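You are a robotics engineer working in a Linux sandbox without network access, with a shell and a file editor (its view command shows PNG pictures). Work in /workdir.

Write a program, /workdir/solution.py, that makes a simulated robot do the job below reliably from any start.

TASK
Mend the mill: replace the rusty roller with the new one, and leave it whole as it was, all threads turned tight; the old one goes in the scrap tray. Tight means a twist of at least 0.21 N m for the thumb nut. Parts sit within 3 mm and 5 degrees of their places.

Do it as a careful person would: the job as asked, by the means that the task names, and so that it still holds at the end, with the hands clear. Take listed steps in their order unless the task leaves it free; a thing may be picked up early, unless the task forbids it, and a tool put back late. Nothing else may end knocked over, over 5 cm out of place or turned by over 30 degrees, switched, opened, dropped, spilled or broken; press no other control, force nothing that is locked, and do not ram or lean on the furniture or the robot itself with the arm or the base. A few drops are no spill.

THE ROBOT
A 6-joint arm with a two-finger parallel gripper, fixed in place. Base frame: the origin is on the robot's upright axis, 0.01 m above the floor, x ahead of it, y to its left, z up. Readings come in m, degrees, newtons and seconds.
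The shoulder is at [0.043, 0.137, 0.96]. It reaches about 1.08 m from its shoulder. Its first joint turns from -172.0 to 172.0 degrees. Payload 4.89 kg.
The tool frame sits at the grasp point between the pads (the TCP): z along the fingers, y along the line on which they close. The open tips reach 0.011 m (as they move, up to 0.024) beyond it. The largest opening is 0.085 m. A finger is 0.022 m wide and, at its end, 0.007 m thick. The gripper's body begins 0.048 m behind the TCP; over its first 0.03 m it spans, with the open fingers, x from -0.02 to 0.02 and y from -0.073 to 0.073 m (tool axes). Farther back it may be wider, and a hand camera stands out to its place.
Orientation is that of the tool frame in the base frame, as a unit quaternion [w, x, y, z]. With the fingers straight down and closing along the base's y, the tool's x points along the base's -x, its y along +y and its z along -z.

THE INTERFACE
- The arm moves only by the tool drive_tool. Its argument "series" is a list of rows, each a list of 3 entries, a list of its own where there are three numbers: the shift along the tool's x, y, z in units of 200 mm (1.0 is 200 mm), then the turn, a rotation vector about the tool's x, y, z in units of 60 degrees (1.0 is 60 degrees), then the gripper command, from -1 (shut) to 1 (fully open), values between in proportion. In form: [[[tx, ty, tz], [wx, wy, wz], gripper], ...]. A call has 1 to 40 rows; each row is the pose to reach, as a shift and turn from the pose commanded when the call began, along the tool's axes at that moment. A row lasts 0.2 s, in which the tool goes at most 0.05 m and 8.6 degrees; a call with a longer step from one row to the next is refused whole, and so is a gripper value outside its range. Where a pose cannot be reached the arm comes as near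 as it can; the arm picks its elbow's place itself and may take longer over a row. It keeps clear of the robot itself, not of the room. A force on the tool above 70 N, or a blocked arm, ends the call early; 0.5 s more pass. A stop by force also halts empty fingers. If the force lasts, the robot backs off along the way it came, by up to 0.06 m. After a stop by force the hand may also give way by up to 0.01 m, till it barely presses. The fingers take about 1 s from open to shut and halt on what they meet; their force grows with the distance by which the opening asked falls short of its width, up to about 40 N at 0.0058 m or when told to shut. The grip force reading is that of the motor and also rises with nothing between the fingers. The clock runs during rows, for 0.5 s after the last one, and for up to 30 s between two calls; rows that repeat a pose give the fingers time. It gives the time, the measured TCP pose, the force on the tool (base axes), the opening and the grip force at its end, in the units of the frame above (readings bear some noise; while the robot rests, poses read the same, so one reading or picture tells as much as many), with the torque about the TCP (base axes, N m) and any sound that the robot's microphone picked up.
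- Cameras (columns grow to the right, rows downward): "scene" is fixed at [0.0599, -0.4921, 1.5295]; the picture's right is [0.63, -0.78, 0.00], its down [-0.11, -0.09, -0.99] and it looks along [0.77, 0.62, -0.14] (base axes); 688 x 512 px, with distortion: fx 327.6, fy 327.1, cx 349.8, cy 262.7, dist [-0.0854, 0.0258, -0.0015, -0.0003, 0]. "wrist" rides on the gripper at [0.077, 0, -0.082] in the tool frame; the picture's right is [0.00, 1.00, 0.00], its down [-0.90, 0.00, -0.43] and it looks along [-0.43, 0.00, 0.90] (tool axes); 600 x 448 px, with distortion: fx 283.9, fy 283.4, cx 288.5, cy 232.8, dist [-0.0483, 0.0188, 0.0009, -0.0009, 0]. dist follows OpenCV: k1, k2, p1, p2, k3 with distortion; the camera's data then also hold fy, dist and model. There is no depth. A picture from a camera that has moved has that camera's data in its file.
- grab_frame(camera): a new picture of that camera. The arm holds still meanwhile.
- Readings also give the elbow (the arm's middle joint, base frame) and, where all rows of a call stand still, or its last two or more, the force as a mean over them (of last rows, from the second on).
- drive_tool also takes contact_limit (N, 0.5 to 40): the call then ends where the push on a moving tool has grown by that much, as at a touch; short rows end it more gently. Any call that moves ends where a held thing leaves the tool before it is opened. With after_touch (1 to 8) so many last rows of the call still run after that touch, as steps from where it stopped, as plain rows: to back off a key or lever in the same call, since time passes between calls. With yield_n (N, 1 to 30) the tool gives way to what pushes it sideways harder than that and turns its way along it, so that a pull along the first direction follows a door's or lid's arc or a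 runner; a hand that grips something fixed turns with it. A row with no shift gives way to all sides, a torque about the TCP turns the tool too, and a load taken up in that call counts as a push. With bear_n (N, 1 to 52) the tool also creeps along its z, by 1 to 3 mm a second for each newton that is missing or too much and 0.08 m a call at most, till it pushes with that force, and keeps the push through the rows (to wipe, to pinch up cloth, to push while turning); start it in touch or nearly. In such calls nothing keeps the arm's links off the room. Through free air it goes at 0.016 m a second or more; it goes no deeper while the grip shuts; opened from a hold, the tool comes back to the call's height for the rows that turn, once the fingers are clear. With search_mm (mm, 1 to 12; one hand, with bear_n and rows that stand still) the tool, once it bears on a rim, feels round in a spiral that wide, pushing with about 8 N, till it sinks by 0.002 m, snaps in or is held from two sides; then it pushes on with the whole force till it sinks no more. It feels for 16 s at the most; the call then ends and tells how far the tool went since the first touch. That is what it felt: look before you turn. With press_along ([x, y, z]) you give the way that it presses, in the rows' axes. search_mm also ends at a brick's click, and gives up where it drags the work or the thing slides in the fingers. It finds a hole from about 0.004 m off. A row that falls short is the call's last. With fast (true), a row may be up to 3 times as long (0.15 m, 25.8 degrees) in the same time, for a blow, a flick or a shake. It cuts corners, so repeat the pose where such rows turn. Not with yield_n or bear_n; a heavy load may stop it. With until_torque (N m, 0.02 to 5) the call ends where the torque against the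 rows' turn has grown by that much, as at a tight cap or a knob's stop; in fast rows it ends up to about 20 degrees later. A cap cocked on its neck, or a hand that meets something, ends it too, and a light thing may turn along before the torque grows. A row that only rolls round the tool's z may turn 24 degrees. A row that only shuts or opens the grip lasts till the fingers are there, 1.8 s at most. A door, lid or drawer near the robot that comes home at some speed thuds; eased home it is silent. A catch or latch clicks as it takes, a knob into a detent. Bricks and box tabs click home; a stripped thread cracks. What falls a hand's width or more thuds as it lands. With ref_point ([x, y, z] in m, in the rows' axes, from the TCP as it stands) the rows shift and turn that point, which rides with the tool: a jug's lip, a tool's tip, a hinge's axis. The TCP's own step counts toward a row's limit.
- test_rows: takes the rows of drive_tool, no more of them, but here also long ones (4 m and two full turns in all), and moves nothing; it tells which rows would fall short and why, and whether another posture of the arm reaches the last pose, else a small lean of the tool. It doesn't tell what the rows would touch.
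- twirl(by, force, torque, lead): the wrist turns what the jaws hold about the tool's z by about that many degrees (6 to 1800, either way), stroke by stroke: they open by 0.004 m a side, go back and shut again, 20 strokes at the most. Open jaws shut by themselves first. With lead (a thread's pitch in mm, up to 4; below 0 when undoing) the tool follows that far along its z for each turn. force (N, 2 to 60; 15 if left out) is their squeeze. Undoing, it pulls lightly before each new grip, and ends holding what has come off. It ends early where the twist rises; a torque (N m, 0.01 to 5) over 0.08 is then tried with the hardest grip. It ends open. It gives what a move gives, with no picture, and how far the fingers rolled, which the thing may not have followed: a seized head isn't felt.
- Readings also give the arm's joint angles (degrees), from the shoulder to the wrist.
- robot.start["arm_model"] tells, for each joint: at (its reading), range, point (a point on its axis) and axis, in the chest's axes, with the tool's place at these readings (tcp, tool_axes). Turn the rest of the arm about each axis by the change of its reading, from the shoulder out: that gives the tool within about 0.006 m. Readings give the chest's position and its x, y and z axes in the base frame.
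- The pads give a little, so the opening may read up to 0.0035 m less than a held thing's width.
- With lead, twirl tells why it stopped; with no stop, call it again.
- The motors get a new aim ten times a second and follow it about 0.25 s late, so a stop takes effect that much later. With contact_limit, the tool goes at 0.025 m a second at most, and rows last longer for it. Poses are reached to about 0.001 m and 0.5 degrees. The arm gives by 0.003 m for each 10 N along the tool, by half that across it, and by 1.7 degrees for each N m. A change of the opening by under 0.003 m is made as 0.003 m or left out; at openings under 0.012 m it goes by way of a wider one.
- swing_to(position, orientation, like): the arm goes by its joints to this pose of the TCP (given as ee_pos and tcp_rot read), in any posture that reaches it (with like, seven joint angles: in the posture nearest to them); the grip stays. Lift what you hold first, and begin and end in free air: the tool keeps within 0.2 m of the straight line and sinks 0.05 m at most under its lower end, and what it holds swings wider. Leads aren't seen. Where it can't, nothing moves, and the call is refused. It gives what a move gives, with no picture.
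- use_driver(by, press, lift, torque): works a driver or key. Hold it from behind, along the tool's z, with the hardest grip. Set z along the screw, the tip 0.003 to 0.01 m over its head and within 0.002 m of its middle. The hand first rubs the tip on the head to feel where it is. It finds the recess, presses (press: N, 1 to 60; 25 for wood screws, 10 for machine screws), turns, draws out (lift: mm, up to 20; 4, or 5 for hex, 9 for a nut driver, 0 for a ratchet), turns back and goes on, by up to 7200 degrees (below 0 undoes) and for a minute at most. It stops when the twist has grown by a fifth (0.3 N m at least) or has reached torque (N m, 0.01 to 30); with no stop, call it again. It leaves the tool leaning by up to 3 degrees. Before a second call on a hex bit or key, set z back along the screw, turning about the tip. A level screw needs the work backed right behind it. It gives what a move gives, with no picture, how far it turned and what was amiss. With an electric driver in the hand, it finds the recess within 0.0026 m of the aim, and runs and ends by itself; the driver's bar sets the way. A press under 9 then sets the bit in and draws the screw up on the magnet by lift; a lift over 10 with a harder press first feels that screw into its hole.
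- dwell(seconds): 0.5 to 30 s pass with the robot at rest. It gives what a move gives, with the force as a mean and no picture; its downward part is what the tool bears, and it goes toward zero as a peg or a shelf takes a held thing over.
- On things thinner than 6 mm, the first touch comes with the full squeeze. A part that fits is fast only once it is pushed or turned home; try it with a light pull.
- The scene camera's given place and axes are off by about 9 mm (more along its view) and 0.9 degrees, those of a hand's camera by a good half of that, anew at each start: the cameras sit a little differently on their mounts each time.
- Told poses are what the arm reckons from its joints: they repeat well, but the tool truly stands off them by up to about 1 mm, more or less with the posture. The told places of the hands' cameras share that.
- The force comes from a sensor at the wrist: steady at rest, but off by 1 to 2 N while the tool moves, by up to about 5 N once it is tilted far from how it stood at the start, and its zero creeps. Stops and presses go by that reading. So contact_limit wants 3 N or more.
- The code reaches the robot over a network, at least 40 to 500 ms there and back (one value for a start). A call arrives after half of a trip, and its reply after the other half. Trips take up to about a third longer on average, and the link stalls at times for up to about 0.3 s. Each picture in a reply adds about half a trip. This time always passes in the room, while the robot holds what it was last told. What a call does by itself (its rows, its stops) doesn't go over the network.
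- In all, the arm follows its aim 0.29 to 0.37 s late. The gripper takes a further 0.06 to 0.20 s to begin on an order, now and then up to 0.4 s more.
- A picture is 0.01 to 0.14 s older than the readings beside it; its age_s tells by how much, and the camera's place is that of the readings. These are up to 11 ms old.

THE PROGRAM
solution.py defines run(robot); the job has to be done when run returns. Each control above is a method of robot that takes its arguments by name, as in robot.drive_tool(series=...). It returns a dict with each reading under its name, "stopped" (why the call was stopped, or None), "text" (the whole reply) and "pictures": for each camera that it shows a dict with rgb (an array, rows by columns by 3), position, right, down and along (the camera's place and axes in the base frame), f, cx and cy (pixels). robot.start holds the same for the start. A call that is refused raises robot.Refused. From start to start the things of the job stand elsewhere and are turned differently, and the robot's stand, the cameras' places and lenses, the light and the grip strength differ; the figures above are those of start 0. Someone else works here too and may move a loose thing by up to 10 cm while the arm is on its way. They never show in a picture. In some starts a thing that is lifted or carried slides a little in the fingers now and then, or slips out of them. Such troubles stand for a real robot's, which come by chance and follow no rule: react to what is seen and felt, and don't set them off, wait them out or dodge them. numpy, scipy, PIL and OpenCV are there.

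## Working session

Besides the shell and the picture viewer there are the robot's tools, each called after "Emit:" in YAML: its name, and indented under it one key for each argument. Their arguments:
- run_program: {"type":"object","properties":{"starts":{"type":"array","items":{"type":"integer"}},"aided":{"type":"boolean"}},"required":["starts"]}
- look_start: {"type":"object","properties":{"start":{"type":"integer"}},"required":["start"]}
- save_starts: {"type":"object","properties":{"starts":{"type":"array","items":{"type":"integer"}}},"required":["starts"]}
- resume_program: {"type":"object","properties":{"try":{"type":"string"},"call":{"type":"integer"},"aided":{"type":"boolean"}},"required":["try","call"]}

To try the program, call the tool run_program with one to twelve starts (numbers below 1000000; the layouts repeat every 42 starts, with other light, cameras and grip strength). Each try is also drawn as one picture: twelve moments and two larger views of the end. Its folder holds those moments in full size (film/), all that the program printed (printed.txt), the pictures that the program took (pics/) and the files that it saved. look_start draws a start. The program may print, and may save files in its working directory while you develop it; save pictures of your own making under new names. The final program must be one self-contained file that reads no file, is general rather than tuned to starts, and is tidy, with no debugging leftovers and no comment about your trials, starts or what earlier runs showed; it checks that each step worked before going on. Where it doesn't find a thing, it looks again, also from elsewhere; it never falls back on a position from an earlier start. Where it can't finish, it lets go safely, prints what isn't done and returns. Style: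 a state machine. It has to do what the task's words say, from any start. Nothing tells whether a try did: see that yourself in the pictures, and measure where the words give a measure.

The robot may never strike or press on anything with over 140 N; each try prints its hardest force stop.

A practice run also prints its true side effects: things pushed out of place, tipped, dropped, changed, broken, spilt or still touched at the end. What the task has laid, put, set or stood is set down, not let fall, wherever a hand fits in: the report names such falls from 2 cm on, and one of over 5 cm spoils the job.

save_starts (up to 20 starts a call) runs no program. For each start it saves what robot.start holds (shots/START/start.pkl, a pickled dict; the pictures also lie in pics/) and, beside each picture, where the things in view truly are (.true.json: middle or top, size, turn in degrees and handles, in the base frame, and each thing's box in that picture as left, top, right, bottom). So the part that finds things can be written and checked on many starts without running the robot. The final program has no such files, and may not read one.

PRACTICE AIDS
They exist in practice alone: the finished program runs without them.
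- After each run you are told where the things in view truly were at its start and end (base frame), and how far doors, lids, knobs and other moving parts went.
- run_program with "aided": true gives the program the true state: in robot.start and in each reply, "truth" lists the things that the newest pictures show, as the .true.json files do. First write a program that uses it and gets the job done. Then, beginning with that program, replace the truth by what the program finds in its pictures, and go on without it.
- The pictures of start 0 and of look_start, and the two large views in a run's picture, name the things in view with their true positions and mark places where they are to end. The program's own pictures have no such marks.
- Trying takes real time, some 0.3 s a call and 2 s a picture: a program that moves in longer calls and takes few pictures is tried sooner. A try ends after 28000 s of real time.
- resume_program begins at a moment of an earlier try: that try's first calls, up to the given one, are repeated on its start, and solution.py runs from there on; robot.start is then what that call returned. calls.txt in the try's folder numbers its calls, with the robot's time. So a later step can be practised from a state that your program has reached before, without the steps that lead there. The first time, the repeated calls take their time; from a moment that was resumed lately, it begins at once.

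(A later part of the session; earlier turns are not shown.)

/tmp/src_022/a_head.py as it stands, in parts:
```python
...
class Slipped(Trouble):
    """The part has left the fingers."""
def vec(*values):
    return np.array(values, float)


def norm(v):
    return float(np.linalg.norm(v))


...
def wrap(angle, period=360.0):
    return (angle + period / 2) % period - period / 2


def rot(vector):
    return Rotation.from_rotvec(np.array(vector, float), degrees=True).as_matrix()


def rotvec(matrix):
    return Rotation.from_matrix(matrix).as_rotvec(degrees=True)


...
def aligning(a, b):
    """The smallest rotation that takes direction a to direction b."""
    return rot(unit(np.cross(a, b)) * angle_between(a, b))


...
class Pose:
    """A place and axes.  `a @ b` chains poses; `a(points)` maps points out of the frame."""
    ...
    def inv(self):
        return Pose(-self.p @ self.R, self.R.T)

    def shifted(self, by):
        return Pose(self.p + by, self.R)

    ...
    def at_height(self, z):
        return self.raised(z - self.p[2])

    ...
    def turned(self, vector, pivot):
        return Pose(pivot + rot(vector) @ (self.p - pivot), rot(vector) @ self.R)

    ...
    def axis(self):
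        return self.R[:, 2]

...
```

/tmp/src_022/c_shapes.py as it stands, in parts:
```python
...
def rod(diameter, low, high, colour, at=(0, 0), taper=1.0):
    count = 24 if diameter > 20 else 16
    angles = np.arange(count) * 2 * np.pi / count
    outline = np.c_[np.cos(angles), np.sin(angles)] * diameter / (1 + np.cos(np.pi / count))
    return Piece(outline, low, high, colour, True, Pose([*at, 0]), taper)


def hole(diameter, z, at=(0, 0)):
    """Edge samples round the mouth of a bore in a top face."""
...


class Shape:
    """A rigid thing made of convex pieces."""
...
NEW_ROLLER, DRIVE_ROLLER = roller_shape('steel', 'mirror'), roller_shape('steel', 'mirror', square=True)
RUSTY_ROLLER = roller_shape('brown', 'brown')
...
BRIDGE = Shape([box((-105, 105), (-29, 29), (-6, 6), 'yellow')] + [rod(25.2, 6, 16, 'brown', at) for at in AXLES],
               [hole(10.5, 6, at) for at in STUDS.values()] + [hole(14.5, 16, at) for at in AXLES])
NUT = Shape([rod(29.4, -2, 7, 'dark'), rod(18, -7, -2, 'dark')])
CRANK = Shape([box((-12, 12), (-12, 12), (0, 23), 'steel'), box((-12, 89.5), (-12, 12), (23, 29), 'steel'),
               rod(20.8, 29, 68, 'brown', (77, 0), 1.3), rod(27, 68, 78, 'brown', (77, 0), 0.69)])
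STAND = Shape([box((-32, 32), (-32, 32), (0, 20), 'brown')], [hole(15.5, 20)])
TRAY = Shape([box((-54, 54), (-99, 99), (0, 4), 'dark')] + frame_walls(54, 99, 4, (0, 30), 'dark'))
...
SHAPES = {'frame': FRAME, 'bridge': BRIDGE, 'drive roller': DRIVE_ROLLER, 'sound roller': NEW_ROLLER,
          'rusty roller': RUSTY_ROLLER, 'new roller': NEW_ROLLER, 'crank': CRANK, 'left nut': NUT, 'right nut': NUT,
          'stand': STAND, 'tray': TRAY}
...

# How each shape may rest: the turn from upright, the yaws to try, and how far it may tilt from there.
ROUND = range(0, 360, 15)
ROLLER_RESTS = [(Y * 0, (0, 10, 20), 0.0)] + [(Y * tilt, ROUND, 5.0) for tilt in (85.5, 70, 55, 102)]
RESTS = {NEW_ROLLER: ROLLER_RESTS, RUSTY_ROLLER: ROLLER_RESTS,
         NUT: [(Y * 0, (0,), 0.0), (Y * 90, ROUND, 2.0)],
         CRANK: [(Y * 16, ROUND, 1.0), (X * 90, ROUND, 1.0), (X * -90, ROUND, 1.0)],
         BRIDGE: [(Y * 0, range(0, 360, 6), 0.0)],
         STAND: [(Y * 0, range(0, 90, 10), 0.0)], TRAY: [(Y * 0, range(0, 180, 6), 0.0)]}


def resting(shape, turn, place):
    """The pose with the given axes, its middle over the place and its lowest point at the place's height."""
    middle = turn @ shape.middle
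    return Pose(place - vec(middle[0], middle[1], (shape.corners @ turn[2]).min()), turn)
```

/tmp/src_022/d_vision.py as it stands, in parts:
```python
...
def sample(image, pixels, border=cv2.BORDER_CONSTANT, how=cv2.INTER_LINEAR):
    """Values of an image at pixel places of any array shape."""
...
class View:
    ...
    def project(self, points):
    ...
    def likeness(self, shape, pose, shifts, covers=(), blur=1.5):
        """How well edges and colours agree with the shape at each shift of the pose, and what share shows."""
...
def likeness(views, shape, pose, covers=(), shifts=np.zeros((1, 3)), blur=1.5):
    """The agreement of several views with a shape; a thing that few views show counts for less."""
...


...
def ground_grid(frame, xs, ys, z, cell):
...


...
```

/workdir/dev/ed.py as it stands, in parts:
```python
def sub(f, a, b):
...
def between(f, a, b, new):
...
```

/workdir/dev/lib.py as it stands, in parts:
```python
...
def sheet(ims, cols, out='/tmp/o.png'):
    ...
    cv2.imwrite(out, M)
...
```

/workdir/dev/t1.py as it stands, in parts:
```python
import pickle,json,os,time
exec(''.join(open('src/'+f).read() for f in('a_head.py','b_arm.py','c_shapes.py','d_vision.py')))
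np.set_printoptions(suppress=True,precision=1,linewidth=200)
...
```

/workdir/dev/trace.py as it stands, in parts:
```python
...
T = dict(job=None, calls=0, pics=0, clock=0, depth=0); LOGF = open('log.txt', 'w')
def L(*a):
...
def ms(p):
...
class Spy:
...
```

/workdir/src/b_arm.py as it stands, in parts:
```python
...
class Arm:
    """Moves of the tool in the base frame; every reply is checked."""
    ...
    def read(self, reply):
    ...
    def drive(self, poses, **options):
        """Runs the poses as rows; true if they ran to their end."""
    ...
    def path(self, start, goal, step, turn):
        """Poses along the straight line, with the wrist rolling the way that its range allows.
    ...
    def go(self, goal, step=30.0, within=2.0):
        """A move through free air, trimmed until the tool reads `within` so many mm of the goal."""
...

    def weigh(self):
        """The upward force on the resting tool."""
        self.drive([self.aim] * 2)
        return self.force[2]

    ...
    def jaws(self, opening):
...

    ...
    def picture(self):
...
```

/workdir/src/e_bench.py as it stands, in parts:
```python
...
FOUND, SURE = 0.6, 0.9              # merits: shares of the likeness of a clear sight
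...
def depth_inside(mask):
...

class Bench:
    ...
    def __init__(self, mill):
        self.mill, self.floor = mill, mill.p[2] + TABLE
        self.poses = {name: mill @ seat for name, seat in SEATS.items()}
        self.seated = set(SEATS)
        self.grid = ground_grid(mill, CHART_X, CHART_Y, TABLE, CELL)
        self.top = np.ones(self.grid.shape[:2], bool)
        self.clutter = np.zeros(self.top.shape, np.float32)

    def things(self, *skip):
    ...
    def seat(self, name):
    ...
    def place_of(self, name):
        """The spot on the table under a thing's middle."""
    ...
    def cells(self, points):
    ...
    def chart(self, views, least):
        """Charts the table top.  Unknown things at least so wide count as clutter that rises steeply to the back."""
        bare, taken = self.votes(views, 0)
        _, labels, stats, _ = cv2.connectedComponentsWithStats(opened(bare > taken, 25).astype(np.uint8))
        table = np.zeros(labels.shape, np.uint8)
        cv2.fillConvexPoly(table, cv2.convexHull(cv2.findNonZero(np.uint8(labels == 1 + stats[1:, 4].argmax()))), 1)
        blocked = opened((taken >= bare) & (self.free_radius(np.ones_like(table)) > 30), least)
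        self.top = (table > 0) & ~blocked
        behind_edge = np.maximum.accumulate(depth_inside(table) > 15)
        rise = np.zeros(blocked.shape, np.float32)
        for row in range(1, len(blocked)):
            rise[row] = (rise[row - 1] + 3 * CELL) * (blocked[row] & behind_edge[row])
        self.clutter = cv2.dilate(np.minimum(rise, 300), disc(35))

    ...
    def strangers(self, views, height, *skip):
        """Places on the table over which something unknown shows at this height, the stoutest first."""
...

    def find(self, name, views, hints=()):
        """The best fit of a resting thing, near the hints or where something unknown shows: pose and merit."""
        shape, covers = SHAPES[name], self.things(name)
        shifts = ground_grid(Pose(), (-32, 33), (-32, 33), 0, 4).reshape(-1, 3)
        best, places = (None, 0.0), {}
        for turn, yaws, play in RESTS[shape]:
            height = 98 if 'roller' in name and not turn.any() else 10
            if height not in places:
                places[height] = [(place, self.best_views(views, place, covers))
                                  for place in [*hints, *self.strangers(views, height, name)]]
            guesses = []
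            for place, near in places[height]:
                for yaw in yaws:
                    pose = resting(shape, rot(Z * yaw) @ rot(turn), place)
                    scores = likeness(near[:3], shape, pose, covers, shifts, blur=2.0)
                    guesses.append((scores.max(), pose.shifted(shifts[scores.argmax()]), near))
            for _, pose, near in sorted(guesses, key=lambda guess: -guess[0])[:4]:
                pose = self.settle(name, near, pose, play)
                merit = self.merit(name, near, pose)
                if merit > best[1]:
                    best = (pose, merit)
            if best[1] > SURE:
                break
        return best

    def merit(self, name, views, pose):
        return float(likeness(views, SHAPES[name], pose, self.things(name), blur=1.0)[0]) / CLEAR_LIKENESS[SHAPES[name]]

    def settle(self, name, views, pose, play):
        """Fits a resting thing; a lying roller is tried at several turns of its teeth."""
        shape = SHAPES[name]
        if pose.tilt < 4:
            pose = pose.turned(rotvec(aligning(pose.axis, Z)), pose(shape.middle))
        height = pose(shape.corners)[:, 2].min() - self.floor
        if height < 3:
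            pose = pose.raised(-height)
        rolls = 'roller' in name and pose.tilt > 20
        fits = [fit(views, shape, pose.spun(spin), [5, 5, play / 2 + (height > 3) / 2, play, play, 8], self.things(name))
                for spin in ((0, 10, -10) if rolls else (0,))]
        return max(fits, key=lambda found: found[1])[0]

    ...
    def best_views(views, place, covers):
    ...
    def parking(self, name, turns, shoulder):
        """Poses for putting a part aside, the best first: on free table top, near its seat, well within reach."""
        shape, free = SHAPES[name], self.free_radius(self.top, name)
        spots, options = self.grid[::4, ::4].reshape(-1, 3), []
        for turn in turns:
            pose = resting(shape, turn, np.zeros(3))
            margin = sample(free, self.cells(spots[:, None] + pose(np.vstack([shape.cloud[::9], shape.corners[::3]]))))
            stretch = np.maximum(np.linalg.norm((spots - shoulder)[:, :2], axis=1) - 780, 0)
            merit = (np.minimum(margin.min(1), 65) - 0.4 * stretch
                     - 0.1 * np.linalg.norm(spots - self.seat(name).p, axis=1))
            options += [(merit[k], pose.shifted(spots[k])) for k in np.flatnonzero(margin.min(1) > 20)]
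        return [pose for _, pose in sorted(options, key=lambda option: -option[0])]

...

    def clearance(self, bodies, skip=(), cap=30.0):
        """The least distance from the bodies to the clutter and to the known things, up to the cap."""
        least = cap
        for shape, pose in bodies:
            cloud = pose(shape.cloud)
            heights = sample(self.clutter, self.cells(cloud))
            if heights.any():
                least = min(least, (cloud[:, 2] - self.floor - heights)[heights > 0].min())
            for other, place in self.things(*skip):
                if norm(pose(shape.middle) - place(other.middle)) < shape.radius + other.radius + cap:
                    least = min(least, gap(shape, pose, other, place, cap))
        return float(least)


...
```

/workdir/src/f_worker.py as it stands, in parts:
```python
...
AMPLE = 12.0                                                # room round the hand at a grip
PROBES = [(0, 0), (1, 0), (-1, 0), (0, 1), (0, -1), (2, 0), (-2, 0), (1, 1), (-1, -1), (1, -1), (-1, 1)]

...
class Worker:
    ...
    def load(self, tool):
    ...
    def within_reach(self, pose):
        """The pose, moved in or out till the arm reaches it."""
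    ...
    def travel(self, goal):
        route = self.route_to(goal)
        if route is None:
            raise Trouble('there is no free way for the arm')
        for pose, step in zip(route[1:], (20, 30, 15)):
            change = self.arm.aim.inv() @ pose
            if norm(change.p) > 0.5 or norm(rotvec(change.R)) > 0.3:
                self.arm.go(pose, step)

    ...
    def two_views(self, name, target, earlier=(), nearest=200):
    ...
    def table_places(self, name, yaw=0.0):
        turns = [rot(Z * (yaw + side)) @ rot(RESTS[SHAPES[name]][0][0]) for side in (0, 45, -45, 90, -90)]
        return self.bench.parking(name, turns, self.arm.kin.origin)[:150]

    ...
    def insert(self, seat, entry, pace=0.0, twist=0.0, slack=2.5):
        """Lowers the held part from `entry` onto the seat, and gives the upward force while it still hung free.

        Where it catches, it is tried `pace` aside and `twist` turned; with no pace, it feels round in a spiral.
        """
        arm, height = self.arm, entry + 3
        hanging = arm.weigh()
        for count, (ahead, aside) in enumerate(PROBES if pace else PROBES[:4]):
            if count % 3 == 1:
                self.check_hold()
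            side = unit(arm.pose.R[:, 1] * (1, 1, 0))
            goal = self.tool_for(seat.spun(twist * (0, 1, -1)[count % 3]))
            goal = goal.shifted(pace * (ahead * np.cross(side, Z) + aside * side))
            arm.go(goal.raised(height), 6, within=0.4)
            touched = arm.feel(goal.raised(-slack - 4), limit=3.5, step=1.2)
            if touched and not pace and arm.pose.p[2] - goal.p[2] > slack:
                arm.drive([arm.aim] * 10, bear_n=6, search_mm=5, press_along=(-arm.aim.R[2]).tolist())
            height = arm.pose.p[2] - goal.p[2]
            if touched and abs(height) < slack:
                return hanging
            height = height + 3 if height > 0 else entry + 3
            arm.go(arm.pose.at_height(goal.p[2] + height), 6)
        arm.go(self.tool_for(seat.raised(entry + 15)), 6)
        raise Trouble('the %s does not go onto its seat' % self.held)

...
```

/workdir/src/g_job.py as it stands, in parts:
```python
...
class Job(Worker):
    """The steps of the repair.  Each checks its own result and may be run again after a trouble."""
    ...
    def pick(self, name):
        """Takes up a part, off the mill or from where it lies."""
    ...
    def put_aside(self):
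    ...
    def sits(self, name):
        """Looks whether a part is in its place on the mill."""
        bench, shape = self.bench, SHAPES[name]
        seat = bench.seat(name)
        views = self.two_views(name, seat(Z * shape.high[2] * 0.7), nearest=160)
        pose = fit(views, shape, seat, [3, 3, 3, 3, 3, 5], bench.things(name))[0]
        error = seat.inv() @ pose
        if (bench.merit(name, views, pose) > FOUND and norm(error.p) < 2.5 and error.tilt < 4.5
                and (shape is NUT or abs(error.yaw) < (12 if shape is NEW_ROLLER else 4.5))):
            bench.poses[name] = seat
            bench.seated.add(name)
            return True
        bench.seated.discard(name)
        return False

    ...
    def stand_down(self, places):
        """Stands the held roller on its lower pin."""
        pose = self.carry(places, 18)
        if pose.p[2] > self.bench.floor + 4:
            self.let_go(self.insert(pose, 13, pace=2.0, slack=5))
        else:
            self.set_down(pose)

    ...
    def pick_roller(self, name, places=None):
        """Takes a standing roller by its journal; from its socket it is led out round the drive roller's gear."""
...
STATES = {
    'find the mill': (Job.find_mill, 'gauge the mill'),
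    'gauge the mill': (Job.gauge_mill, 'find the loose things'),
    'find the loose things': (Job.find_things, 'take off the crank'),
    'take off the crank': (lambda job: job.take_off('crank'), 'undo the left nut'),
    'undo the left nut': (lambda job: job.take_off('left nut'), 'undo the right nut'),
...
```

```bash
cd /workdir && cat > /tmp/e2.py <<'E'
exec(open('/workdir/dev/ed.py').read())
sub('b_arm.py', '''    def weigh(self):''', '''    def press(self, force, wiggle=0.0, **options):
        """Bears straight down, circling by `wiggle`; gives how far the tool sank."""
        start = self.aim
        rows = [start.shifted(wiggle * rot(Z * angle)[:, 0]) for angle in range(0, 720, 60)] + [start] * 4
        self.drive(rows, bear_n=force, press_along=(-start.R[2]).tolist(), **options)
        self.aim = self.pose
        return start.p[2] - self.pose.p[2]

    def weigh(self):''')
sub('f_worker.py', "PROBES = [(0, 0), (1, 0), (-1, 0), (0, 1), (0, -1), (2, 0), (-2, 0), (1, 1), (-1, -1), (1, -1), (-1, 1)]",
 "PROBES = [(0, 0), (1, 0), (-1, 0), (0, 1), (0, -1), (2, 0), (-2, 0), (1, 1), (-1, -1), (1, -1), (-1, 1)]")
sub('f_worker.py', '''            if touched and not pace and arm.pose.p[2] - goal.p[2] > slack:
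                arm.drive([arm.aim] * 10, bear_n=6, search_mm=5, press_along=(-arm.aim.R[2]).tolist())
''', '''            sinking = touched
            while sinking and arm.pose.p[2] - goal.p[2] > slack:
                sinking = (arm.press(4, 0.6 * pace) if pace else arm.press(6, search_mm=5)) > 2
''')
sub('f_worker.py', "Where it catches, it is tried `pace` aside and `twist` turned; with no pace, it feels round in a spiral.",
 "Where it catches, it is jiggled, then tried `pace` aside and `twist` turned; with no pace, it feels round in a spiral.")
sub('f_worker.py', "zip(route[1:], (20, 30, 15))", "zip(route[1:], (20, 16 if self.held else 30, 15))")
sub('g_job.py', "self.insert(pose, 13, pace=2.0, slack=5)", "self.insert(pose, 13, pace=2.8, slack=5)")
sub('g_job.py', "FOUND and norm(error.p) < 2.5 and error.tilt < 4.5\n", "FOUND and norm(error.p[:2]) < 2.5 and error.tilt < 4.5\n                and abs(error.p[2]) < (5 if 'roller' in name else 2.5)\n")
sub('e_bench.py', '''        self.clutter = np.zeros(self.top.shape, np.float32)
''', '''        self.clutter = self.inland = np.zeros(self.top.shape, np.float32)
''')
sub('e_bench.py', '''        self.top = (table > 0) & ~blocked
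        behind_edge = np.maximum.accumulate(depth_inside(table) > 15)''', '''        self.top, self.inland = (table > 0) & ~blocked, depth_inside(table)
        behind_edge = np.maximum.accumulate(self.inland > 15)''')
sub('e_bench.py', '''on free table top, near its seat, well within reach."""''', '''on free table top, far from its edge, near the seat."""''')
sub('e_bench.py', '''            stretch = np.maximum(np.linalg.norm((spots - shoulder)[:, :2], axis=1) - 780, 0)
            merit = (np.minimum(margin.min(1), 65) - 0.4 * stretch
                     - 0.1 * np.linalg.norm(spots - self.seat(name).p, axis=1))
''', '''            merit = np.minimum(margin.min(1), 65) + handy
''')
sub('e_bench.py', '''        for turn in turns:
''', '''        handy = (0.2 * np.minimum(sample(self.inland, self.cells(spots)), 200)
                 - 0.4 * np.maximum(np.linalg.norm((spots - shoulder)[:, :2], axis=1) - 800, 0)
                 - 0.1 * np.linalg.norm(spots - self.seat(name).p, axis=1))
        for turn in turns:
''')
E
python /tmp/e2.py && cat > dev/inject.py <<'E'

# ---- injected drops (practice only)
import random
D = dict(left=None)
_drive = Arm.drive
def drive_(self, poses, **o):
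    if D['left'] is not None and self.held_width and norm(poses[-1].p - self.aim.p) > 3 and 'bear_n' not in o:
        if D['left'] < min(len(poses), 36):
            k = D['left']; D['left'] = None
            steps = [self.aim.inv() @ p for p in (poses + poses[-1:] * 4)[:k + 4]]
            g = min(1, (self.held_width + 14) / 42.5 - 1)
            rows = [[(s.p / 200).tolist(), (rotvec(s.R) / 60).tolist(), g if i >= k + 1 else -1] for i, s in enumerate(steps)]
            j = T['job']; L('DROP', j.held, ms(poses[k] @ j.hold))
            self.read(self.robot.drive_tool(series=rows)); self.aim = self.pose; self.opening = self.width
            self.robot.dwell(seconds=3)
            raise Slipped('dropped')
        D['left'] -= min(len(poses), 36)
    return _drive(self, poses, **o)
Arm.drive = drive_
TN = {'crank': 'mill crank', 'left nut': 'thumb nut', 'right nut': 'thumb nut', 'bridge': 'bridge plate', 'rusty roller': 'rusty roller', 'new roller': 'roller'}
def true_place(job, name):
    b = job.bench; out = []
    for cam in ('wrist', 'scene'):
        for t in job.arm.robot.grab_frame(camera=cam).get('truth', []):
            if t['name'] == TN[name]:
                c = np.array(t['centre']) * 1000
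                if all(norm(p(SHAPES[n].middle) - c) > 8 for n, p in b.poses.items() if n != name and SHAPES[n] is SHAPES[name]): out.append((c, t))
        if out: return out[0]
    return None, None
E
cat > dev/drop.py <<'E'

def run(robot):
    robot = Spy(robot); job = Job(robot); random.seed(str(robot.start['pictures']['wrist']['f']) + str(robot.start['ee_pos']))
    for s in ('find the mill', 'gauge the mill', 'find the loose things'): STATES[s][0](job)
    b = job.bench
    for name in ('crank', 'left nut', 'right nut', 'bridge', 'rusty roller'):
        try:
            job.pick_roller(name) if 'roller' in name else job.pick(name)
            D['left'] = random.randrange(0, {'crank': 22, 'bridge': 32, 'rusty roller': 20}.get(name, 17))
            job.put_aside(); D['left'] = None
        except Slipped:
            last = job.arm.pose @ job.hold; job.held = None; job.arm.held_width = 0
            b.poses[name] = resting(SHAPES[name], last.R, vec(*last(SHAPES[name].middle)[:2], b.floor))
            try:
                job.arm.go(job.within_reach(job.arm.pose.at_height(b.mill.p[2] + 160))); job.arm.jaws(85)
                c, t = true_place(job, name)
                if c is None: L('TRUE', name, 'lost'); continue
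                L('TRUE', name, b.mill.inv()(c), 'yaw', round(t['yaw'] - b.mill.yaw), 'tilt', t['tilt'], 'views', T['pics'] + 1)
                if c[2] < b.floor - 20: continue
                R = rot(Z * t['yaw']) @ (rot(Y * 90) if 'roller' in name and t['tilt'] > 40 else np.eye(3))
                b.poses[name] = Pose(c - R @ SHAPES[name].middle, R)
                v = job.two_views(name, c, nearest=260); job.two_views(name, c, v, 260)
            except Trouble as e: L('!!', e)
        except Trouble as e:
            L('!!', name, e); break
E
./mk.sh "dev/inject.py dev/drop.py"
```

```text
1803 solution.py
```

Emit:
run_program:
  starts: [0,1,2,3,5,7,9,12,14,15]
  aided: true

```text
start 0: the program ran to its end; ended at 767 s after 226 calls; force stops 0; side effects: mill feed right on the floor; picture: runs/025_start0/film.png
truly, at the start (base frame, m): drive roller middle [0.639, 0.59, 0.824], turned -32.0 degrees; roller middle [0.591, 0.592, 0.813], turned -47.0 degrees; roller middle [0.619, 0.414, 0.798], turned 164.0 degrees; bridge plate middle [0.626, 0.578, 0.865], turned -47.0 degrees; bronze bush middle [0.639, 0.59, 0.87], turned -47.0 degrees; bronze bush middle [0.591, 0.592, 0.87], turned -47.0 degrees; bronze bush middle [0.637, 0.542, 0.87], turned -47.0 degrees; mill crank middle [0.617, 0.555, 0.919], turned -122.0 degrees; thumb nut middle [0.566, 0.643, 0.878], turned -47.0 degrees; thumb nut middle [0.686, 0.514, 0.878], turned -47.0 degrees; rusty roller middle [0.637, 0.542, 0.813], turned -47.0 degrees; scrap tray top [0.917, 0.283, 0.734], turned -75.0 degrees
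truly, at the end (base frame, m): drive roller middle [0.639, 0.59, 0.824], turned -32.0 degrees; roller middle [0.591, 0.592, 0.813], turned -47.0 degrees; bridge plate middle [0.41, 0.735, 0.736], turned -91.0 degrees; bronze bush middle [0.427, 0.734, 0.743], turned -91.0 degrees; bronze bush middle [0.394, 0.769, 0.745], turned -91.0 degrees; bronze bush middle [0.393, 0.701, 0.742], turned -91.0 degrees; mill crank middle [0.621, 0.436, 0.743], turned 127.0 degrees; thumb nut middle [0.602, 0.775, 0.737], turned 45.0 degrees; thumb nut middle [0.655, 0.5, 0.767], turned -60.0 degrees; rusty roller middle [0.633, 0.517, 0.828], turned -47.0 degrees; scrap tray top [0.917, 0.283, 0.734], turned -75.0 degrees

start 1: the program ran to its end; ended at 731 s after 171 calls; force stops 0; side effects: none; picture: runs/025_start1/film.png
truly, at the start (base frame, m): drive roller middle [0.08, 0.74, 0.836], turned 18.0 degrees; roller middle [0.047, 0.704, 0.825], turned 3.0 degrees; roller middle [0.183, 0.634, 0.81], turned -136.0 degrees; bridge plate middle [0.08, 0.723, 0.877], turned 3.0 degrees; bronze bush middle [0.047, 0.704, 0.882], turned 3.0 degrees; bronze bush middle [0.115, 0.708, 0.882], turned 3.0 degrees; mill crank middle [0.092, 0.701, 0.931], turned -72.0 degrees; thumb nut middle [-0.008, 0.719, 0.89], turned 3.0 degrees; thumb nut middle [0.168, 0.727, 0.89], turned 3.0 degrees; rusty roller middle [0.115, 0.708, 0.825], turned 3.0 degrees; scrap tray top [0.422, 0.75, 0.746], turned 5.0 degrees
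truly, at the end (base frame, m):

start 2: the program ran to its end; ended at 719 s after 177 calls; force stops 0; side effects: none; picture: runs/025_start2/film.png
truly, at the start (base frame, m): drive roller middle [0.161, 0.717, 0.84], turned 8.0 degrees; roller middle [0.123, 0.687, 0.829], turned -7.0 degrees; roller middle [0.288, 0.577, 0.814], turned -81.0 degrees; bridge plate middle [0.159, 0.7, 0.881], turned -7.0 degrees; bronze bush middle [0.161, 0.717, 0.886], turned -7.0 degrees; bronze bush middle [0.123, 0.687, 0.886], turned -7.0 degrees; bronze bush middle [0.191, 0.68, 0.886], turned -7.0 degrees; mill crank middle [0.167, 0.677, 0.935], turned -82.0 degrees; thumb nut middle [0.072, 0.711, 0.894], turned -7.0 degrees; thumb nut middle [0.246, 0.69, 0.894], turned -7.0 degrees; rusty roller middle [0.191, 0.68, 0.829], turned -7.0 degrees; scrap tray top [0.525, 0.628, 0.75], turned 4.0 degrees
truly, at the end (base frame, m):

start 3: the program ran to its end; ended at 721 s after 184 calls; force stops 0; side effects: mill worn on the floor; mill worn was dropped, not set down; picture: runs/025_start3/film.png
truly, at the start (base frame, m): drive roller middle [0.188, 0.732, 0.832], turned 9.0 degrees; roller middle [0.15, 0.702, 0.821], turned -6.0 degrees; roller middle [0.344, 0.631, 0.806], turned 159.0 degrees; bridge plate middle [0.186, 0.715, 0.873], turned -6.0 degrees; bronze bush middle [0.188, 0.732, 0.878], turned -6.0 degrees; bronze bush middle [0.15, 0.702, 0.878], turned -6.0 degrees; bronze bush middle [0.218, 0.695, 0.878], turned -6.0 degrees; mill crank middle [0.194, 0.692, 0.927], turned -81.0 degrees; thumb nut middle [0.098, 0.725, 0.886], turned -6.0 degrees; thumb nut middle [0.273, 0.706, 0.886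], turned -6.0 degrees; rusty roller middle [0.218, 0.695, 0.821], turned -6.0 degrees; scrap tray top [0.533, 0.662, 0.742], turned 20.0 degrees
truly, at the end (base frame, m): drive roller middle [0.188, 0.732, 0.832], turned 8.0 degrees; roller middle [0.15, 0.703, 0.821], turned -14.0 degrees; roller middle [0.344, 0.631, 0.806], turned 159.0 degrees; bridge plate middle [0.1, 0.71, 0.876], turned 48.0 degrees; bronze bush middle [0.085, 0.701, 0.883], turned 37.0 degrees; bronze bush middle [0.106, 0.695, 0.84], turned 47.0 degrees; bronze bush middle [0.127, 0.718, 0.901], turned 48.0 degrees; mill crank middle [-0.027, 0.762, 0.751], turned 30.0 degrees; thumb nut middle [0.357, 0.663, 0.753], turned -141.0 degrees; rusty roller middle [-0.082, 0.266, 0.023], turned -50.0 degrees; scrap tray top [0.533, 0.662, 0.742], turned 20.0 degrees; scrap tray middle [0.533, 0.662, 0.753], turned 20.0 degrees

start 5: the program ran to its end; ended at 783 s after 199 calls; force stops 0; side effects: mill nut on the floor; mill worn was dropped, not set down; picture: runs/025_start5/film.png
truly, at the start (base frame, m): drive roller middle [0.23, 0.754, 0.827], turned 10.0 degrees; roller middle [0.194, 0.723, 0.817], turned -5.0 degrees; roller middle [0.422, 0.782, 0.802], turned -46.0 degrees; bridge plate middle [0.229, 0.737, 0.869], turned -5.0 degrees; bronze bush middle [0.194, 0.723, 0.874], turned -5.0 degrees; bronze bush middle [0.261, 0.717, 0.874], turned -5.0 degrees; mill crank middle [0.238, 0.714, 0.922], turned -80.0 degrees; thumb nut middle [0.141, 0.744, 0.882], turned -5.0 degrees; thumb nut middle [0.317, 0.729, 0.882], turned -5.0 degrees; rusty roller middle [0.261, 0.717, 0.817], turned -5.0 degrees; scrap tray top [0.614, 0.76, 0.738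], turned 9.0 degrees
truly, at the end (base frame, m): drive roller middle [0.23, 0.754, 0.827], turned 10.0 degrees; roller middle [0.194, 0.723, 0.817], turned -5.0 degrees; roller middle [0.422, 0.782, 0.802], turned -46.0 degrees; bridge plate middle [-0.112, 0.756, 0.74], turned -4.0 degrees; bronze bush middle [-0.111, 0.774, 0.748], turned -4.0 degrees; bronze bush middle [-0.146, 0.742, 0.749], turned -4.0 degrees; bronze bush middle [-0.078, 0.737, 0.747], turned -4.0 degrees; mill crank middle [0.076, 0.629, 0.746], turned -8.0 degrees; thumb nut middle [0.428, 0.602, 0.741], turned -74.0 degrees; rusty roller middle [0.503, 0.687, 0.769], turned -118.0 degrees; scrap tray top [0.614, 0.76, 0.738], turned 9.0 degrees; scrap tray middle [0.614, 0.76, 0.749], turned 9.0 degrees

start 7: the program ran to its end; ended at 751 s after 181 calls; force stops 0; side effects: none; picture: runs/025_start7/film.png
truly, at the start (base frame, m): drive roller middle [0.553, 0.526, 0.827], turned -24.0 degrees; roller middle [0.505, 0.521, 0.817], turned -39.0 degrees; roller middle [0.658, 0.535, 0.802], turned 45.0 degrees; bridge plate middle [0.543, 0.513, 0.869], turned -39.0 degrees; bronze bush middle [0.553, 0.526, 0.874], turned -39.0 degrees; bronze bush middle [0.505, 0.521, 0.874], turned -39.0 degrees; bronze bush middle [0.558, 0.478, 0.874], turned -39.0 degrees; mill crank middle [0.537, 0.488, 0.922], turned -114.0 degrees; thumb nut middle [0.474, 0.568, 0.882], turned -39.0 degrees; thumb nut middle [0.611, 0.457, 0.882], turned -39.0 degrees; rusty roller middle [0.558, 0.478, 0.817], turned -39.0 degrees; scrap tray top [0.847, 0.298, 0.738], turned -28.0 degrees
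truly, at the end (base frame, m):

start 9: the program ran to its end; ended at 783 s after 205 calls; force stops 0; side effects: none; picture: runs/025_start9/film.png
truly, at the start (base frame, m): drive roller middle [0.55, 0.493, 0.829], turned -30.0 degrees; roller middle [0.502, 0.493, 0.819], turned -45.0 degrees; roller middle [0.591, 0.23, 0.804], turned 140.0 degrees; bridge plate middle [0.538, 0.481, 0.871], turned -45.0 degrees; bronze bush middle [0.55, 0.493, 0.876], turned -45.0 degrees; bronze bush middle [0.502, 0.493, 0.876], turned -45.0 degrees; bronze bush middle [0.55, 0.445, 0.876], turned -45.0 degrees; mill crank middle [0.529, 0.458, 0.925], turned -120.0 degrees; thumb nut middle [0.476, 0.543, 0.884], turned -45.0 degrees; thumb nut middle [0.6, 0.418, 0.884], turned -45.0 degrees; rusty roller middle [0.55, 0.445, 0.819], turned -45.0 degrees; scrap tray top [0.805, 0.253, 0.74], turned -21.0 degrees
truly, at the end (base frame, m): drive roller middle [0.55, 0.493, 0.829], turned -30.0 degrees; roller middle [0.502, 0.493, 0.819], turned -45.0 degrees; roller middle [0.591, 0.23, 0.804], turned 140.0 degrees; bridge plate middle [0.402, 0.636, 0.762], turned -49.0 degrees; bronze bush middle [0.413, 0.647, 0.767], turned -49.0 degrees; bronze bush middle [0.366, 0.651, 0.76], turned -49.0 degrees; bronze bush middle [0.41, 0.6, 0.773], turned -49.0 degrees; mill crank middle [0.343, 0.558, 0.749], turned -64.0 degrees; thumb nut middle [0.751, 0.503, 0.743], turned 91.0 degrees; rusty roller middle [0.549, 0.42, 0.834], turned -47.0 degrees; scrap tray top [0.805, 0.253, 0.74], turned -21.0 degrees; leaflet middle [0.53, 0.82, 0.869], turned -27.0 degrees; scrap tray middle [0.805, 0.253, 0.751], turned -21.0 degrees

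start 12: the program ran to its end; ended at 726 s after 175 calls; force stops 0; side effects: mill crank on the floor; picture: runs/025_start12/film.png
truly, at the start (base frame, m): drive roller middle [0.5, 0.559, 0.835], turned -26.0 degrees; roller middle [0.452, 0.556, 0.824], turned -41.0 degrees; roller middle [0.577, 0.402, 0.809], turned 38.0 degrees; bridge plate middle [0.489, 0.546, 0.876], turned -41.0 degrees; bronze bush middle [0.452, 0.556, 0.881], turned -41.0 degrees; bronze bush middle [0.503, 0.511, 0.881], turned -41.0 degrees; mill crank middle [0.482, 0.523, 0.93], turned -116.0 degrees; thumb nut middle [0.423, 0.605, 0.889], turned -41.0 degrees; thumb nut middle [0.555, 0.488, 0.889], turned -41.0 degrees; rusty roller middle [0.503, 0.511, 0.824], turned -41.0 degrees; scrap tray top [0.764, 0.347, 0.745], turned -26.0 degrees
truly, at the end (base frame, m): drive roller middle [0.5, 0.559, 0.835], turned -26.0 degrees; roller middle [0.453, 0.556, 0.824], turned -42.0 degrees; roller middle [0.577, 0.402, 0.809], turned 38.0 degrees; bridge plate middle [0.317, 0.714, 0.747], turned 48.0 degrees; bronze bush middle [0.304, 0.726, 0.754], turned 48.0 degrees; bronze bush middle [0.307, 0.678, 0.754], turned 48.0 degrees; bronze bush middle [0.352, 0.728, 0.754], turned 48.0 degrees; thumb nut middle [0.362, 0.6, 0.748], turned 107.0 degrees; thumb nut middle [0.791, 0.706, 0.748], turned -110.0 degrees; rusty roller middle [0.502, 0.485, 0.839], turned -41.0 degrees; scrap tray top [0.764, 0.347, 0.745], turned -26.0 degrees; scrap tray middle [0.764, 0.347, 0.756], turned -26.0 degrees

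start 14: the program ran to its end; ended at 770 s after 207 calls; force stops 0; side effects: mill worn was dropped, not set down; picture: runs/025_start14/film.png
truly, at the start (base frame, m): drive roller middle [0.553, 0.59, 0.829], turned -23.0 degrees; roller middle [0.505, 0.584, 0.819], turned -38.0 degrees; roller middle [0.672, 0.466, 0.804], turned 47.0 degrees; bridge plate middle [0.542, 0.576, 0.871], turned -38.0 degrees; bronze bush middle [0.553, 0.59, 0.876], turned -38.0 degrees; bronze bush middle [0.505, 0.584, 0.876], turned -38.0 degrees; bronze bush middle [0.558, 0.542, 0.876], turned -38.0 degrees; mill crank middle [0.537, 0.552, 0.925], turned -113.0 degrees; thumb nut middle [0.473, 0.631, 0.884], turned -38.0 degrees; thumb nut middle [0.611, 0.522, 0.884], turned -38.0 degrees; rusty roller middle [0.558, 0.542, 0.819], turned -38.0 degrees; scrap tray top [0.824, 0.363, 0.74], turned -30.0 degrees
truly, at the end (base frame, m): drive roller middle [0.553, 0.59, 0.829], turned -23.0 degrees; roller middle [0.505, 0.584, 0.819], turned -38.0 degrees; roller middle [0.672, 0.466, 0.804], turned 47.0 degrees; bridge plate middle [0.411, 0.693, 0.742], turned 27.0 degrees; bronze bush middle [0.404, 0.707, 0.751], turned 27.0 degrees; bronze bush middle [0.388, 0.662, 0.749], turned 27.0 degrees; bronze bush middle [0.449, 0.693, 0.749], turned 27.0 degrees; mill crank middle [0.5, 0.36, 0.748], turned 29.0 degrees; rusty roller middle [0.536, 0.53, 0.834], turned -36.0 degrees; scrap tray top [0.824, 0.363, 0.74], turned -30.0 degrees

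start 15: the program ran to its end; ended at 812 s after 223 calls; force stops 0; side effects: none; picture: runs/025_start15/film.png
truly, at the start (base frame, m): drive roller middle [0.577, 0.601, 0.839], turned -25.0 degrees; roller middle [0.529, 0.597, 0.828], turned -40.0 degrees; roller middle [0.615, 0.388, 0.813], turned 164.0 degrees; bridge plate middle [0.566, 0.588, 0.88], turned -40.0 degrees; bronze bush middle [0.577, 0.601, 0.885], turned -40.0 degrees; bronze bush middle [0.529, 0.597, 0.885], turned -40.0 degrees; bronze bush middle [0.581, 0.553, 0.885], turned -40.0 degrees; mill crank middle [0.56, 0.564, 0.934], turned -115.0 degrees; thumb nut middle [0.498, 0.644, 0.893], turned -40.0 degrees; thumb nut middle [0.633, 0.531, 0.893], turned -40.0 degrees; rusty roller middle [0.581, 0.553, 0.828], turned -40.0 degrees; scrap tray top [0.876, 0.314, 0.749], turned -11.0 degrees
truly, at the end (base frame, m): drive roller middle [0.577, 0.601, 0.839], turned -25.0 degrees; roller middle [0.529, 0.597, 0.828], turned -40.0 degrees; roller middle [0.615, 0.388, 0.813], turned 164.0 degrees; bridge plate middle [0.376, 0.734, 0.751], turned 49.0 degrees; bronze bush middle [0.364, 0.745, 0.759], turned 49.0 degrees; bronze bush middle [0.367, 0.697, 0.758], turned 49.0 degrees; bronze bush middle [0.411, 0.748, 0.758], turned 49.0 degrees; mill crank middle [0.234, 0.857, 0.758], turned 149.0 degrees; thumb nut middle [0.323, 0.841, 0.752], turned -62.0 degrees; thumb nut middle [0.339, 0.708, 0.764], turned -165.0 degrees; rusty roller middle [0.579, 0.527, 0.843], turned -40.0 degrees; scrap tray top [0.876, 0.314, 0.749], turned -11.0 degrees
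```

```bash
cd /workdir && for n in crank nut bridge rusty; do for d in runs/025_*; do grep -E "(DROP|TRUE) [a-z ]*$n" $d/log.txt | sed -E -e 's/^ *[0-9]+ +[0-9]+s p[0-9]+ +//' -e 's/\.[0-9]?//g' -e 's/ +/ /g' -e 's/\[ /[/; s/ \]/]/' -e 's/DROP ([a-z ]*) (\[.*\]).*/\1 \2/' -e 's/TRUE [a-z ]*(\[|lost)/-> \1/' | tr '\n' ' ' | sed "s/^/${d#runs/025_start}: /"; echo; done; done; ./lg '025_*' '!!|left the tool' | grep -v '^#'
```

```text
0: crank [-4 16 70] -> [100 -100 -122] yaw 174 tilt 89 views 14 
1: crank [-108 26 71] -> [-289 116 -105] yaw 128 tilt 16 views 15 
12: -> [-130 -479 -863] yaw 26 tilt 89 views 14 
14: crank [-31 19 70] -> [101 -195 -123] yaw 67 tilt 90 views 14 
15: crank [-232 36 67] -> [-427 -6 -122] yaw 189 tilt 89 views 17 
2: crank [-135 55 46] -> [-197 60 -122] yaw -147 tilt 89 views 14 
3: crank [-97 54 46] -> [-216 22 -122] yaw 36 tilt 89 views 14 
5: crank [-127 24 70] -> [-142 -120 -122] yaw -3 tilt 89 views 16 
7: crank [-175 112 19] -> [-114 104 -122] yaw -112 tilt 89 views 14 
9: crank [-138 39 71] -> [-191 -84 -121] yaw -19 tilt 89 views 15 
0: left nut [-91 -0 42] -> [-160 116 -128] yaw 92 tilt 0 views 19 right nut [85 -0 66] -> [56 -33 -89] yaw 60 tilt 90 views 24 
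1: left nut [-190 -7 41] -> [-222 106 -128] yaw -27 tilt 180 views 20 right nut [-97 -6 69] -> lost 
12: left nut [-220 10 25] -> [-130 -44 -129] yaw 149 tilt 0 views 15 right nut [180 90 38] -> [120 319 -129] yaw -68 tilt 180 views 20 
14: left nut [-220 10 18] -> [-359 69 -128] yaw -24 tilt 180 views 20 right nut [41 2 66] -> [-266 264 -121] yaw -116 tilt 90 views 25 
15: left nut [-175 -6 42] -> [-348 38 -128] yaw -22 tilt 0 views 22 right nut [-35 -3 67] -> [-42 9 13] yaw 144 tilt 0 views 27 
2: left nut [-180 4 41] -> [-145 -28 -128] yaw -99 tilt 0 views 19 right nut [187 80 42] -> lost 
3: left nut [-329 8 42] -> [-475 544 -121] yaw -112 tilt 100 views 19 right nut [91 2 42] -> [176 -33 -120] yaw -135 tilt 90 views 20 
5: left nut [-130 3 66] -> lost right nut [88 0 45] -> [210 -117 -127] yaw -69 tilt 180 views 22 
7: left nut [-220 10 18] -> lost right nut [162 60 44] -> lost 
9: left nut [-220 30 8] -> [-187 -21 -119] yaw -35 tilt 90 views 21 right nut [180 110 18] -> [134 166 -127] yaw 136 tilt 0 views 27 
0: bridge [-260 -50 -6] -> [-262 -51 -129] yaw -44 tilt 0 views 30 
1: bridge [-126 -4 76] -> lost 
12: bridge [-240 10 35] -> [-239 10 -130] yaw 90 tilt 0 views 25 
14: bridge [-168 10 75] -> [-174 11 -129] yaw 65 tilt 0 views 30 
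15: bridge [-240 -10 71] -> [-239 -9 -129] yaw 89 tilt 0 views 32 
2: bridge [-126 -12 76] -> lost 
3: bridge [-63 3 76] -> [-84 -14 2] yaw 53 tilt 74 views 25 
5: bridge [-340 -10 35] -> [-340 -9 -128] yaw 1 tilt 0 views 27 
7: bridge [-0 -0 55] -> lost 
9: bridge [-153 -3 76] -> [-205 12 -108] yaw -4 tilt 11 views 32 
0: rusty roller [50 -38 -49] -> [49 -36 -37] yaw 0 tilt 0 views 35 
1: rusty roller [50 -37 -49] -> lost 
12: rusty roller [49 -37 -49] -> [50 -37 -38] yaw 1 tilt 0 views 30 
14: rusty roller [34 -38 40] -> [24 -39 -37] yaw 2 tilt 0 views 35 
15: rusty roller [49 -37 -67] -> [49 -38 -37] yaw 0 tilt 0 views 37 
2: rusty roller [50 -38 -67] -> lost 
3: rusty roller [54 -38 40] -> [-215 -476 -850] yaw -44 tilt 86 views 30 
5: rusty roller [97 -36 40] -> [277 -26 -99] yaw -113 tilt 105 views 32 

9: rusty roller [50 -37 -31] -> [51 -35 -36] yaw -2 tilt 0 views 37 
46 p13 ** ['heard: thud, thud', 'stopped in row 7: the held thing left the tool; the commanded pose is now the measured one']
93 p18 !! there is no place to look from
181 p21 !! rusty roller the fingers do not get round the rusty roller
```

```bash
cd /workdir
cat > /tmp/e3.py <<'E'
exec(open('/workdir/dev/ed.py').read())
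between('c_shapes.py', "# How each shape may rest", "def resting", '''# How each shape may rest: the turn from upright, the yaws to try, and how far it may tilt from there.
ROUND = range(0, 360, 15)
ROLLER_RESTS = [(rot(Y * 0), (0, 10, 20), 0.0)] + [(rot(Y * tilt), ROUND, 5.0) for tilt in (85.5, 70, 55, 102, 15)]
RESTS = {NEW_ROLLER: ROLLER_RESTS, RUSTY_ROLLER: ROLLER_RESTS, DRIVE_ROLLER: ROLLER_RESTS,
         NUT: [(rot(Y * 0), (0,), 0.0), (rot(Y * 90), ROUND, 2.0), (rot(Y * 180), (0,), 0.0)],
         CRANK: [(rot(turn), ROUND, 1.0) for turn in (Y * 16, X * 90, X * -90, Y * 151)]
         + [(rot(Y * pitch) @ rot(X * side), ROUND, 8.0) for pitch in (20, -20) for side in (90, -90)],
         BRIDGE: [(rot(Y * 0), range(0, 360, 6), 0.0)]
         + [(rot(turn), range(0, 360, 8), 6.0) for turn in (Y * 11, Y * -11, X * 25, X * -25)],
         STAND: [(rot(Y * 0), range(0, 90, 10), 0.0)], TRAY: [(rot(Y * 0), range(0, 180, 6), 0.0)]}
# Spots on top of other things where a fallen part may come to lie.
LEDGES = {'frame': [(x, y, -107.5) for x in (-81, -27, 27, 81) for y in (-28, 28)],
          'bridge': [(x, 0, 6) for x in (-65, 0, 65)], 'stand': [(0, 0, 20), (0, 0, 7)],
          'tray': [(x, y, 4) for x in (-20, 20) for y in (-60, 0, 60)]}


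''')
sub('c_shapes.py', "NUT = Shape(", "BUSH = Shape([rod(25.2, 6, 16, 'brown')], [hole(14.5, 16)])\nNUT = Shape(")
between('e_bench.py', "    def find(self", "    def merit", '''    def ledges(self, name, near):
        """Spots on other things where a part may lie that has fallen near this place."""
        spots = [self.poses[other](spot) for other in self.poses if other != name for spot in LEDGES.get(other, ())]
        return [spot for spot in spots if norm((spot - near)[:2]) < 250]

    def find(self, name, views, hints=()):
        """The best fit of a resting thing, near the hints or where something unknown shows: pose and merit."""
        shape, covers = SHAPES[name], self.things(name)
        shifts = ground_grid(Pose(), (-32, 33), (-32, 33), 0, 4).reshape(-1, 3)
        best, places = (None, 0.0), {}
        for turn, yaws, play in RESTS[shape]:
            height = 98 if 'roller' in name and turn[2, 2] > 0.9 else 10
            if height not in places:
                places[height] = [(place, self.best_views(views, place, covers))
                                  for place in [*hints, *self.strangers(views, height, name)]]
            guesses = []
            for place, near in places[height]:
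                for yaw in yaws:
                    pose = resting(shape, rot(Z * yaw) @ turn, place)
                    scores = likeness(near[:3], shape, pose, covers, shifts, blur=2.0)
                    guesses.append((scores.max(), pose.shifted(shifts[scores.argmax()]), near))
            guesses.sort(key=lambda guess: -guess[0])
            for _, pose, near in [guess for guess in guesses[:40] if self.can_rest(name, guess[1], 8)][:4]:
                pose = self.settle(name, near, pose, play)
                merit = self.merit(name, near, pose)
                if merit > best[1] + 0.01 * play and self.can_rest(name, pose, 5):
                    best = (pose, merit)
            if best[1] > SURE and shape is not NUT:
                break
        return best

    def can_rest(self, name, pose, slack):
        """True if a thing at this pose neither floats nor cuts into another."""
        room = self.clearance([(SHAPES[name], pose)], (name,), clutter=False)
        return room > -slack and min(room, pose(SHAPES[name].corners)[:, 2].min() - self.floor) < slack

''')
sub('e_bench.py', "def clearance(self, bodies, skip=(), cap=30.0):", "def clearance(self, bodies, skip=(), cap=30.0, clutter=True):")
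sub('e_bench.py', "            if heights.any():", "            if clutter and heights.any():")
sub('e_bench.py', '''        if pose.tilt < 4:
            pose = pose.turned(rotvec(aligning(pose.axis, Z)), pose(shape.middle))''', '''        if abs(wrap(pose.tilt, 180)) < 4:
            pose = pose.turned(rotvec(aligning(pose.axis, Z * pose.axis[2])), pose(shape.middle))''')
sub('f_worker.py', "@ rot(RESTS[SHAPES[name]][0][0])", "@ RESTS[SHAPES[name]][0][0]")
E
python /tmp/e3.py && cat > dev/t2.py <<'E'
exec(open('/workdir/dev/lib.py').read())
import re
want = sys.argv[1]
for d in sorted(glob.glob('/workdir/runs/025_*')):
    for l in open(d + '/log.txt'):
        m = re.search(r'TRUE ([a-z ]*) \[(.*)\] yaw (\S+) tilt (\S+) views (\d+)', l)
        if not m or not re.search(want, m[1]): continue
        name, c, k = m[1], np.array(m[2].split(), float), int(m[5])
        if c[2] < -200 or c[1] > 450: continue
        vs = [load(os.path.basename(d), k + i) for i in range(4)]; b = vs[0].bench; t = time.time()
        near = b.place_of(name) + (50, 40, 0)
        pose, merit = b.find(name, vs[:int(sys.argv[2])], [near] + b.ledges(name, near))
        extra = ''
        if 'nut' in name and pose is not None:
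            alt = b.settle(name, vs[:2], pose.turned(pose.R[:, 1] * 180, pose(Z * 2.5 * (80 < pose.tilt < 100))), 2.0 * (80 < pose.tilt < 100)); extra = 'flipped %.2f' % b.merit(name, vs[:2], alt)
        print(d[-7:], name, c.round(), 'tilt', m[4], '->', pose and ((b.mill.inv()(pose(SHAPES[name].middle)) - c).round(1), round(pose.tilt)), '%.2f' % merit, extra, '%.0fs' % (time.time() - t), flush=True)
E
(python dev/t2.py 'nut|rusty' 2 > /tmp/a.txt & python dev/t2.py 'crank|bridge' 2 > /tmp/b.txt; wait); cat /tmp/a.txt /tmp/b.txt | sed -e 's/array//' -e 's/  */ /g'
```

```text
_start0 left nut [-161. 117. -128.] tilt 0 -> (([-0. , -0.5, 0.2]), 0) 0.95 flipped 0.65 2s
_start0 right nut [ 56. -34. -90.] tilt 90 -> (([-20.3, 15.1, 102.3]), 0) 0.33 flipped 0.30 3s
_start0 rusty roller [ 49. -37. -38.] tilt 0 -> (([196.9, -2.2, -53.1]), 84) 1.39 4s
_start1 left nut [-223. 107. -128.] tilt 180 -> (([ 109. , -139. , 35.9]), 90) 0.34 flipped 0.26 2s
start12 left nut [-131. -45. -129.] tilt 0 -> (([-0.5, 0.6, 1.1]), 0) 0.71 flipped 0.46 2s
start12 right nut [ 120. 319. -129.] tilt 180 -> (([0.3, 1.8, 1.1]), 180) 0.92 flipped 0.80 1s
start12 rusty roller [ 50. -38. -38.] tilt 0 -> (([185.5, 12.2, -37. ]), 68) 1.04 8s
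start14 left nut [-360. 69. -128.] tilt 180 -> (([-0.5, 0. , -0.3]), 180) 0.86 flipped 0.81 1s
start14 right nut [-267. 265. -121.] tilt 90 -> (([-5.4, 68.8, 0.6]), 89) 0.30 flipped 0.21 1s
start14 rusty roller [ 24. -39. -37.] tilt 0 -> (([219.4, 1.8, -52.1]), 78) 1.34 5s
start15 left nut [-349. 38. -128.] tilt 0 -> (([ 0.6, -0.2, -0.3]), 0) 0.85 flipped 0.60 1s
start15 right nut [-42. 9. 13.] tilt 0 -> (([-0.7, 0.3, -0.4]), 0) 1.01 flipped 0.57 2s
start15 rusty roller [ 49. -38. -37.] tilt 0 -> (([155.7, -20.4, -56.6]), 101) 0.92 15s
_start2 left nut [-146. -29. -128.] tilt 0 -> (([ 1. , -1.4, -0.3]), 0) 0.76 flipped 0.55 2s
_start3 right nut [ 176. -33. -120.] tilt 90 -> (([177.2, -56.9, -4.1]), 0) 0.38 flipped 0.29 2s
_start5 right nut [ 210. -117. -127.] tilt 180 -> (([-383.9, 29.3, -0.9]), 0) 0.30 flipped 0.19 2s
_start5 rusty roller [278. -26. -99.] tilt 105 -> (([ 2. , -0.4, -0.4]), 106) 1.31 15s
_start9 left nut [-187. -21. -120.] tilt 90 -> (([156.6, 2.9, 132.8]), 180) 0.32 flipped 0.00 2s
_start9 right nut [ 135. 167. -128.] tilt 0 -> (([-0. , 0.8, -0.4]), 0) 0.94 flipped 0.65 1s
_start9 rusty roller [ 51. -35. -37.] tilt 0 -> (([194.3, -3.1, -52.7]), 83) 1.24 5s
_start0 crank [ 100. -101. -122.] tilt 89 -> (([-0.9, 0. , 0.1]), 91) 0.93 12s
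_start0 bridge [-262. -51. -130.] tilt 0 -> (([ 0.7, -0. , 5.2]), 0) 1.08 10s
_start1 crank [-290. 117. -105.] tilt 16 -> (([385.5, 192.6, -3.7]), 95) 1.02 20s
start12 bridge [-240. 11. -130.] tilt 0 -> (([-0.8, 1.2, 6.1]), 0) 1.08 10s
start14 crank [ 101. -195. -123.] tilt 90 -> (([-0.6, -0.1, -0.1]), 89) 1.15 9s
start14 bridge [-175. 11. -129.] tilt 0 -> (([ 0.4, -1. , 4.7]), 0) 0.97 10s
start15 crank [-427. -6. -122.] tilt 89 -> (([-3.7, -1.7, 14.7]), 94) 0.75 8s
start15 bridge [-239. -10. -129.] tilt 0 -> (([-0. , -0. , 4.7]), 0) 0.92 10s
_start2 crank [-198. 60. -122.] tilt 89 -> (([-0.1, -0.6, -0.4]), 91) 0.94 15s
_start3 crank [-216. 23. -122.] tilt 89 -> (([217.2, -18.8, 185.2]), 151) 0.84 20s
_start3 bridge [-84. -15. 3.] tilt 74 -> (([ 354.6, 348.9, -105.3]), 23) 0.29 53s
_start5 crank [-143. -120. -122.] tilt 89 -> (([ 0.3, -0.8, 0.6]), 90) 0.77 19s
_start5 bridge [-341. -10. -128.] tilt 0 -> (([ 0. , -0.4, 4.1]), 0) 0.96 7s
_start7 crank [-115. 105. -123.] tilt 89 -> (([-2.2, -6.2, -0.5]), 89) 0.56 21s
_start9 crank [-192. -84. -122.] tilt 89 -> (([204. , 78.9, 154.7]), 97) 0.68 23s
_start9 bridge [-206. 13. -109.] tilt 11 -> (([-0.7, -0.3, 4.7]), 11) 1.05 28s
```

```bash
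cd /workdir && cat > /tmp/v.py <<'E'
exec(open('/workdir/dev/lib.py').read())
ims = []
for s, k, name in ((1,20,'left nut'),(3,20,'right nut'),(9,21,'left nut'),(0,35,'rusty roller'),(1,15,'crank'),(3,14,'crank')):
    for i in (0, 1):
        v = load('025_start%d' % s, k + i); b = v.bench
        im = v.picture['rgb'][:, :, ::-1].copy()
        cv2.circle(im, tuple(int(x) for x in v.project(b.poses[name](SHAPES[name].middle)[None])[0]), 30, (0, 255, 0), 1)
        ims.append(cv2.resize(im, (380, 284)))
sheet(ims, 4)
E
python /tmp/v.py
```

```text
(no output)
```

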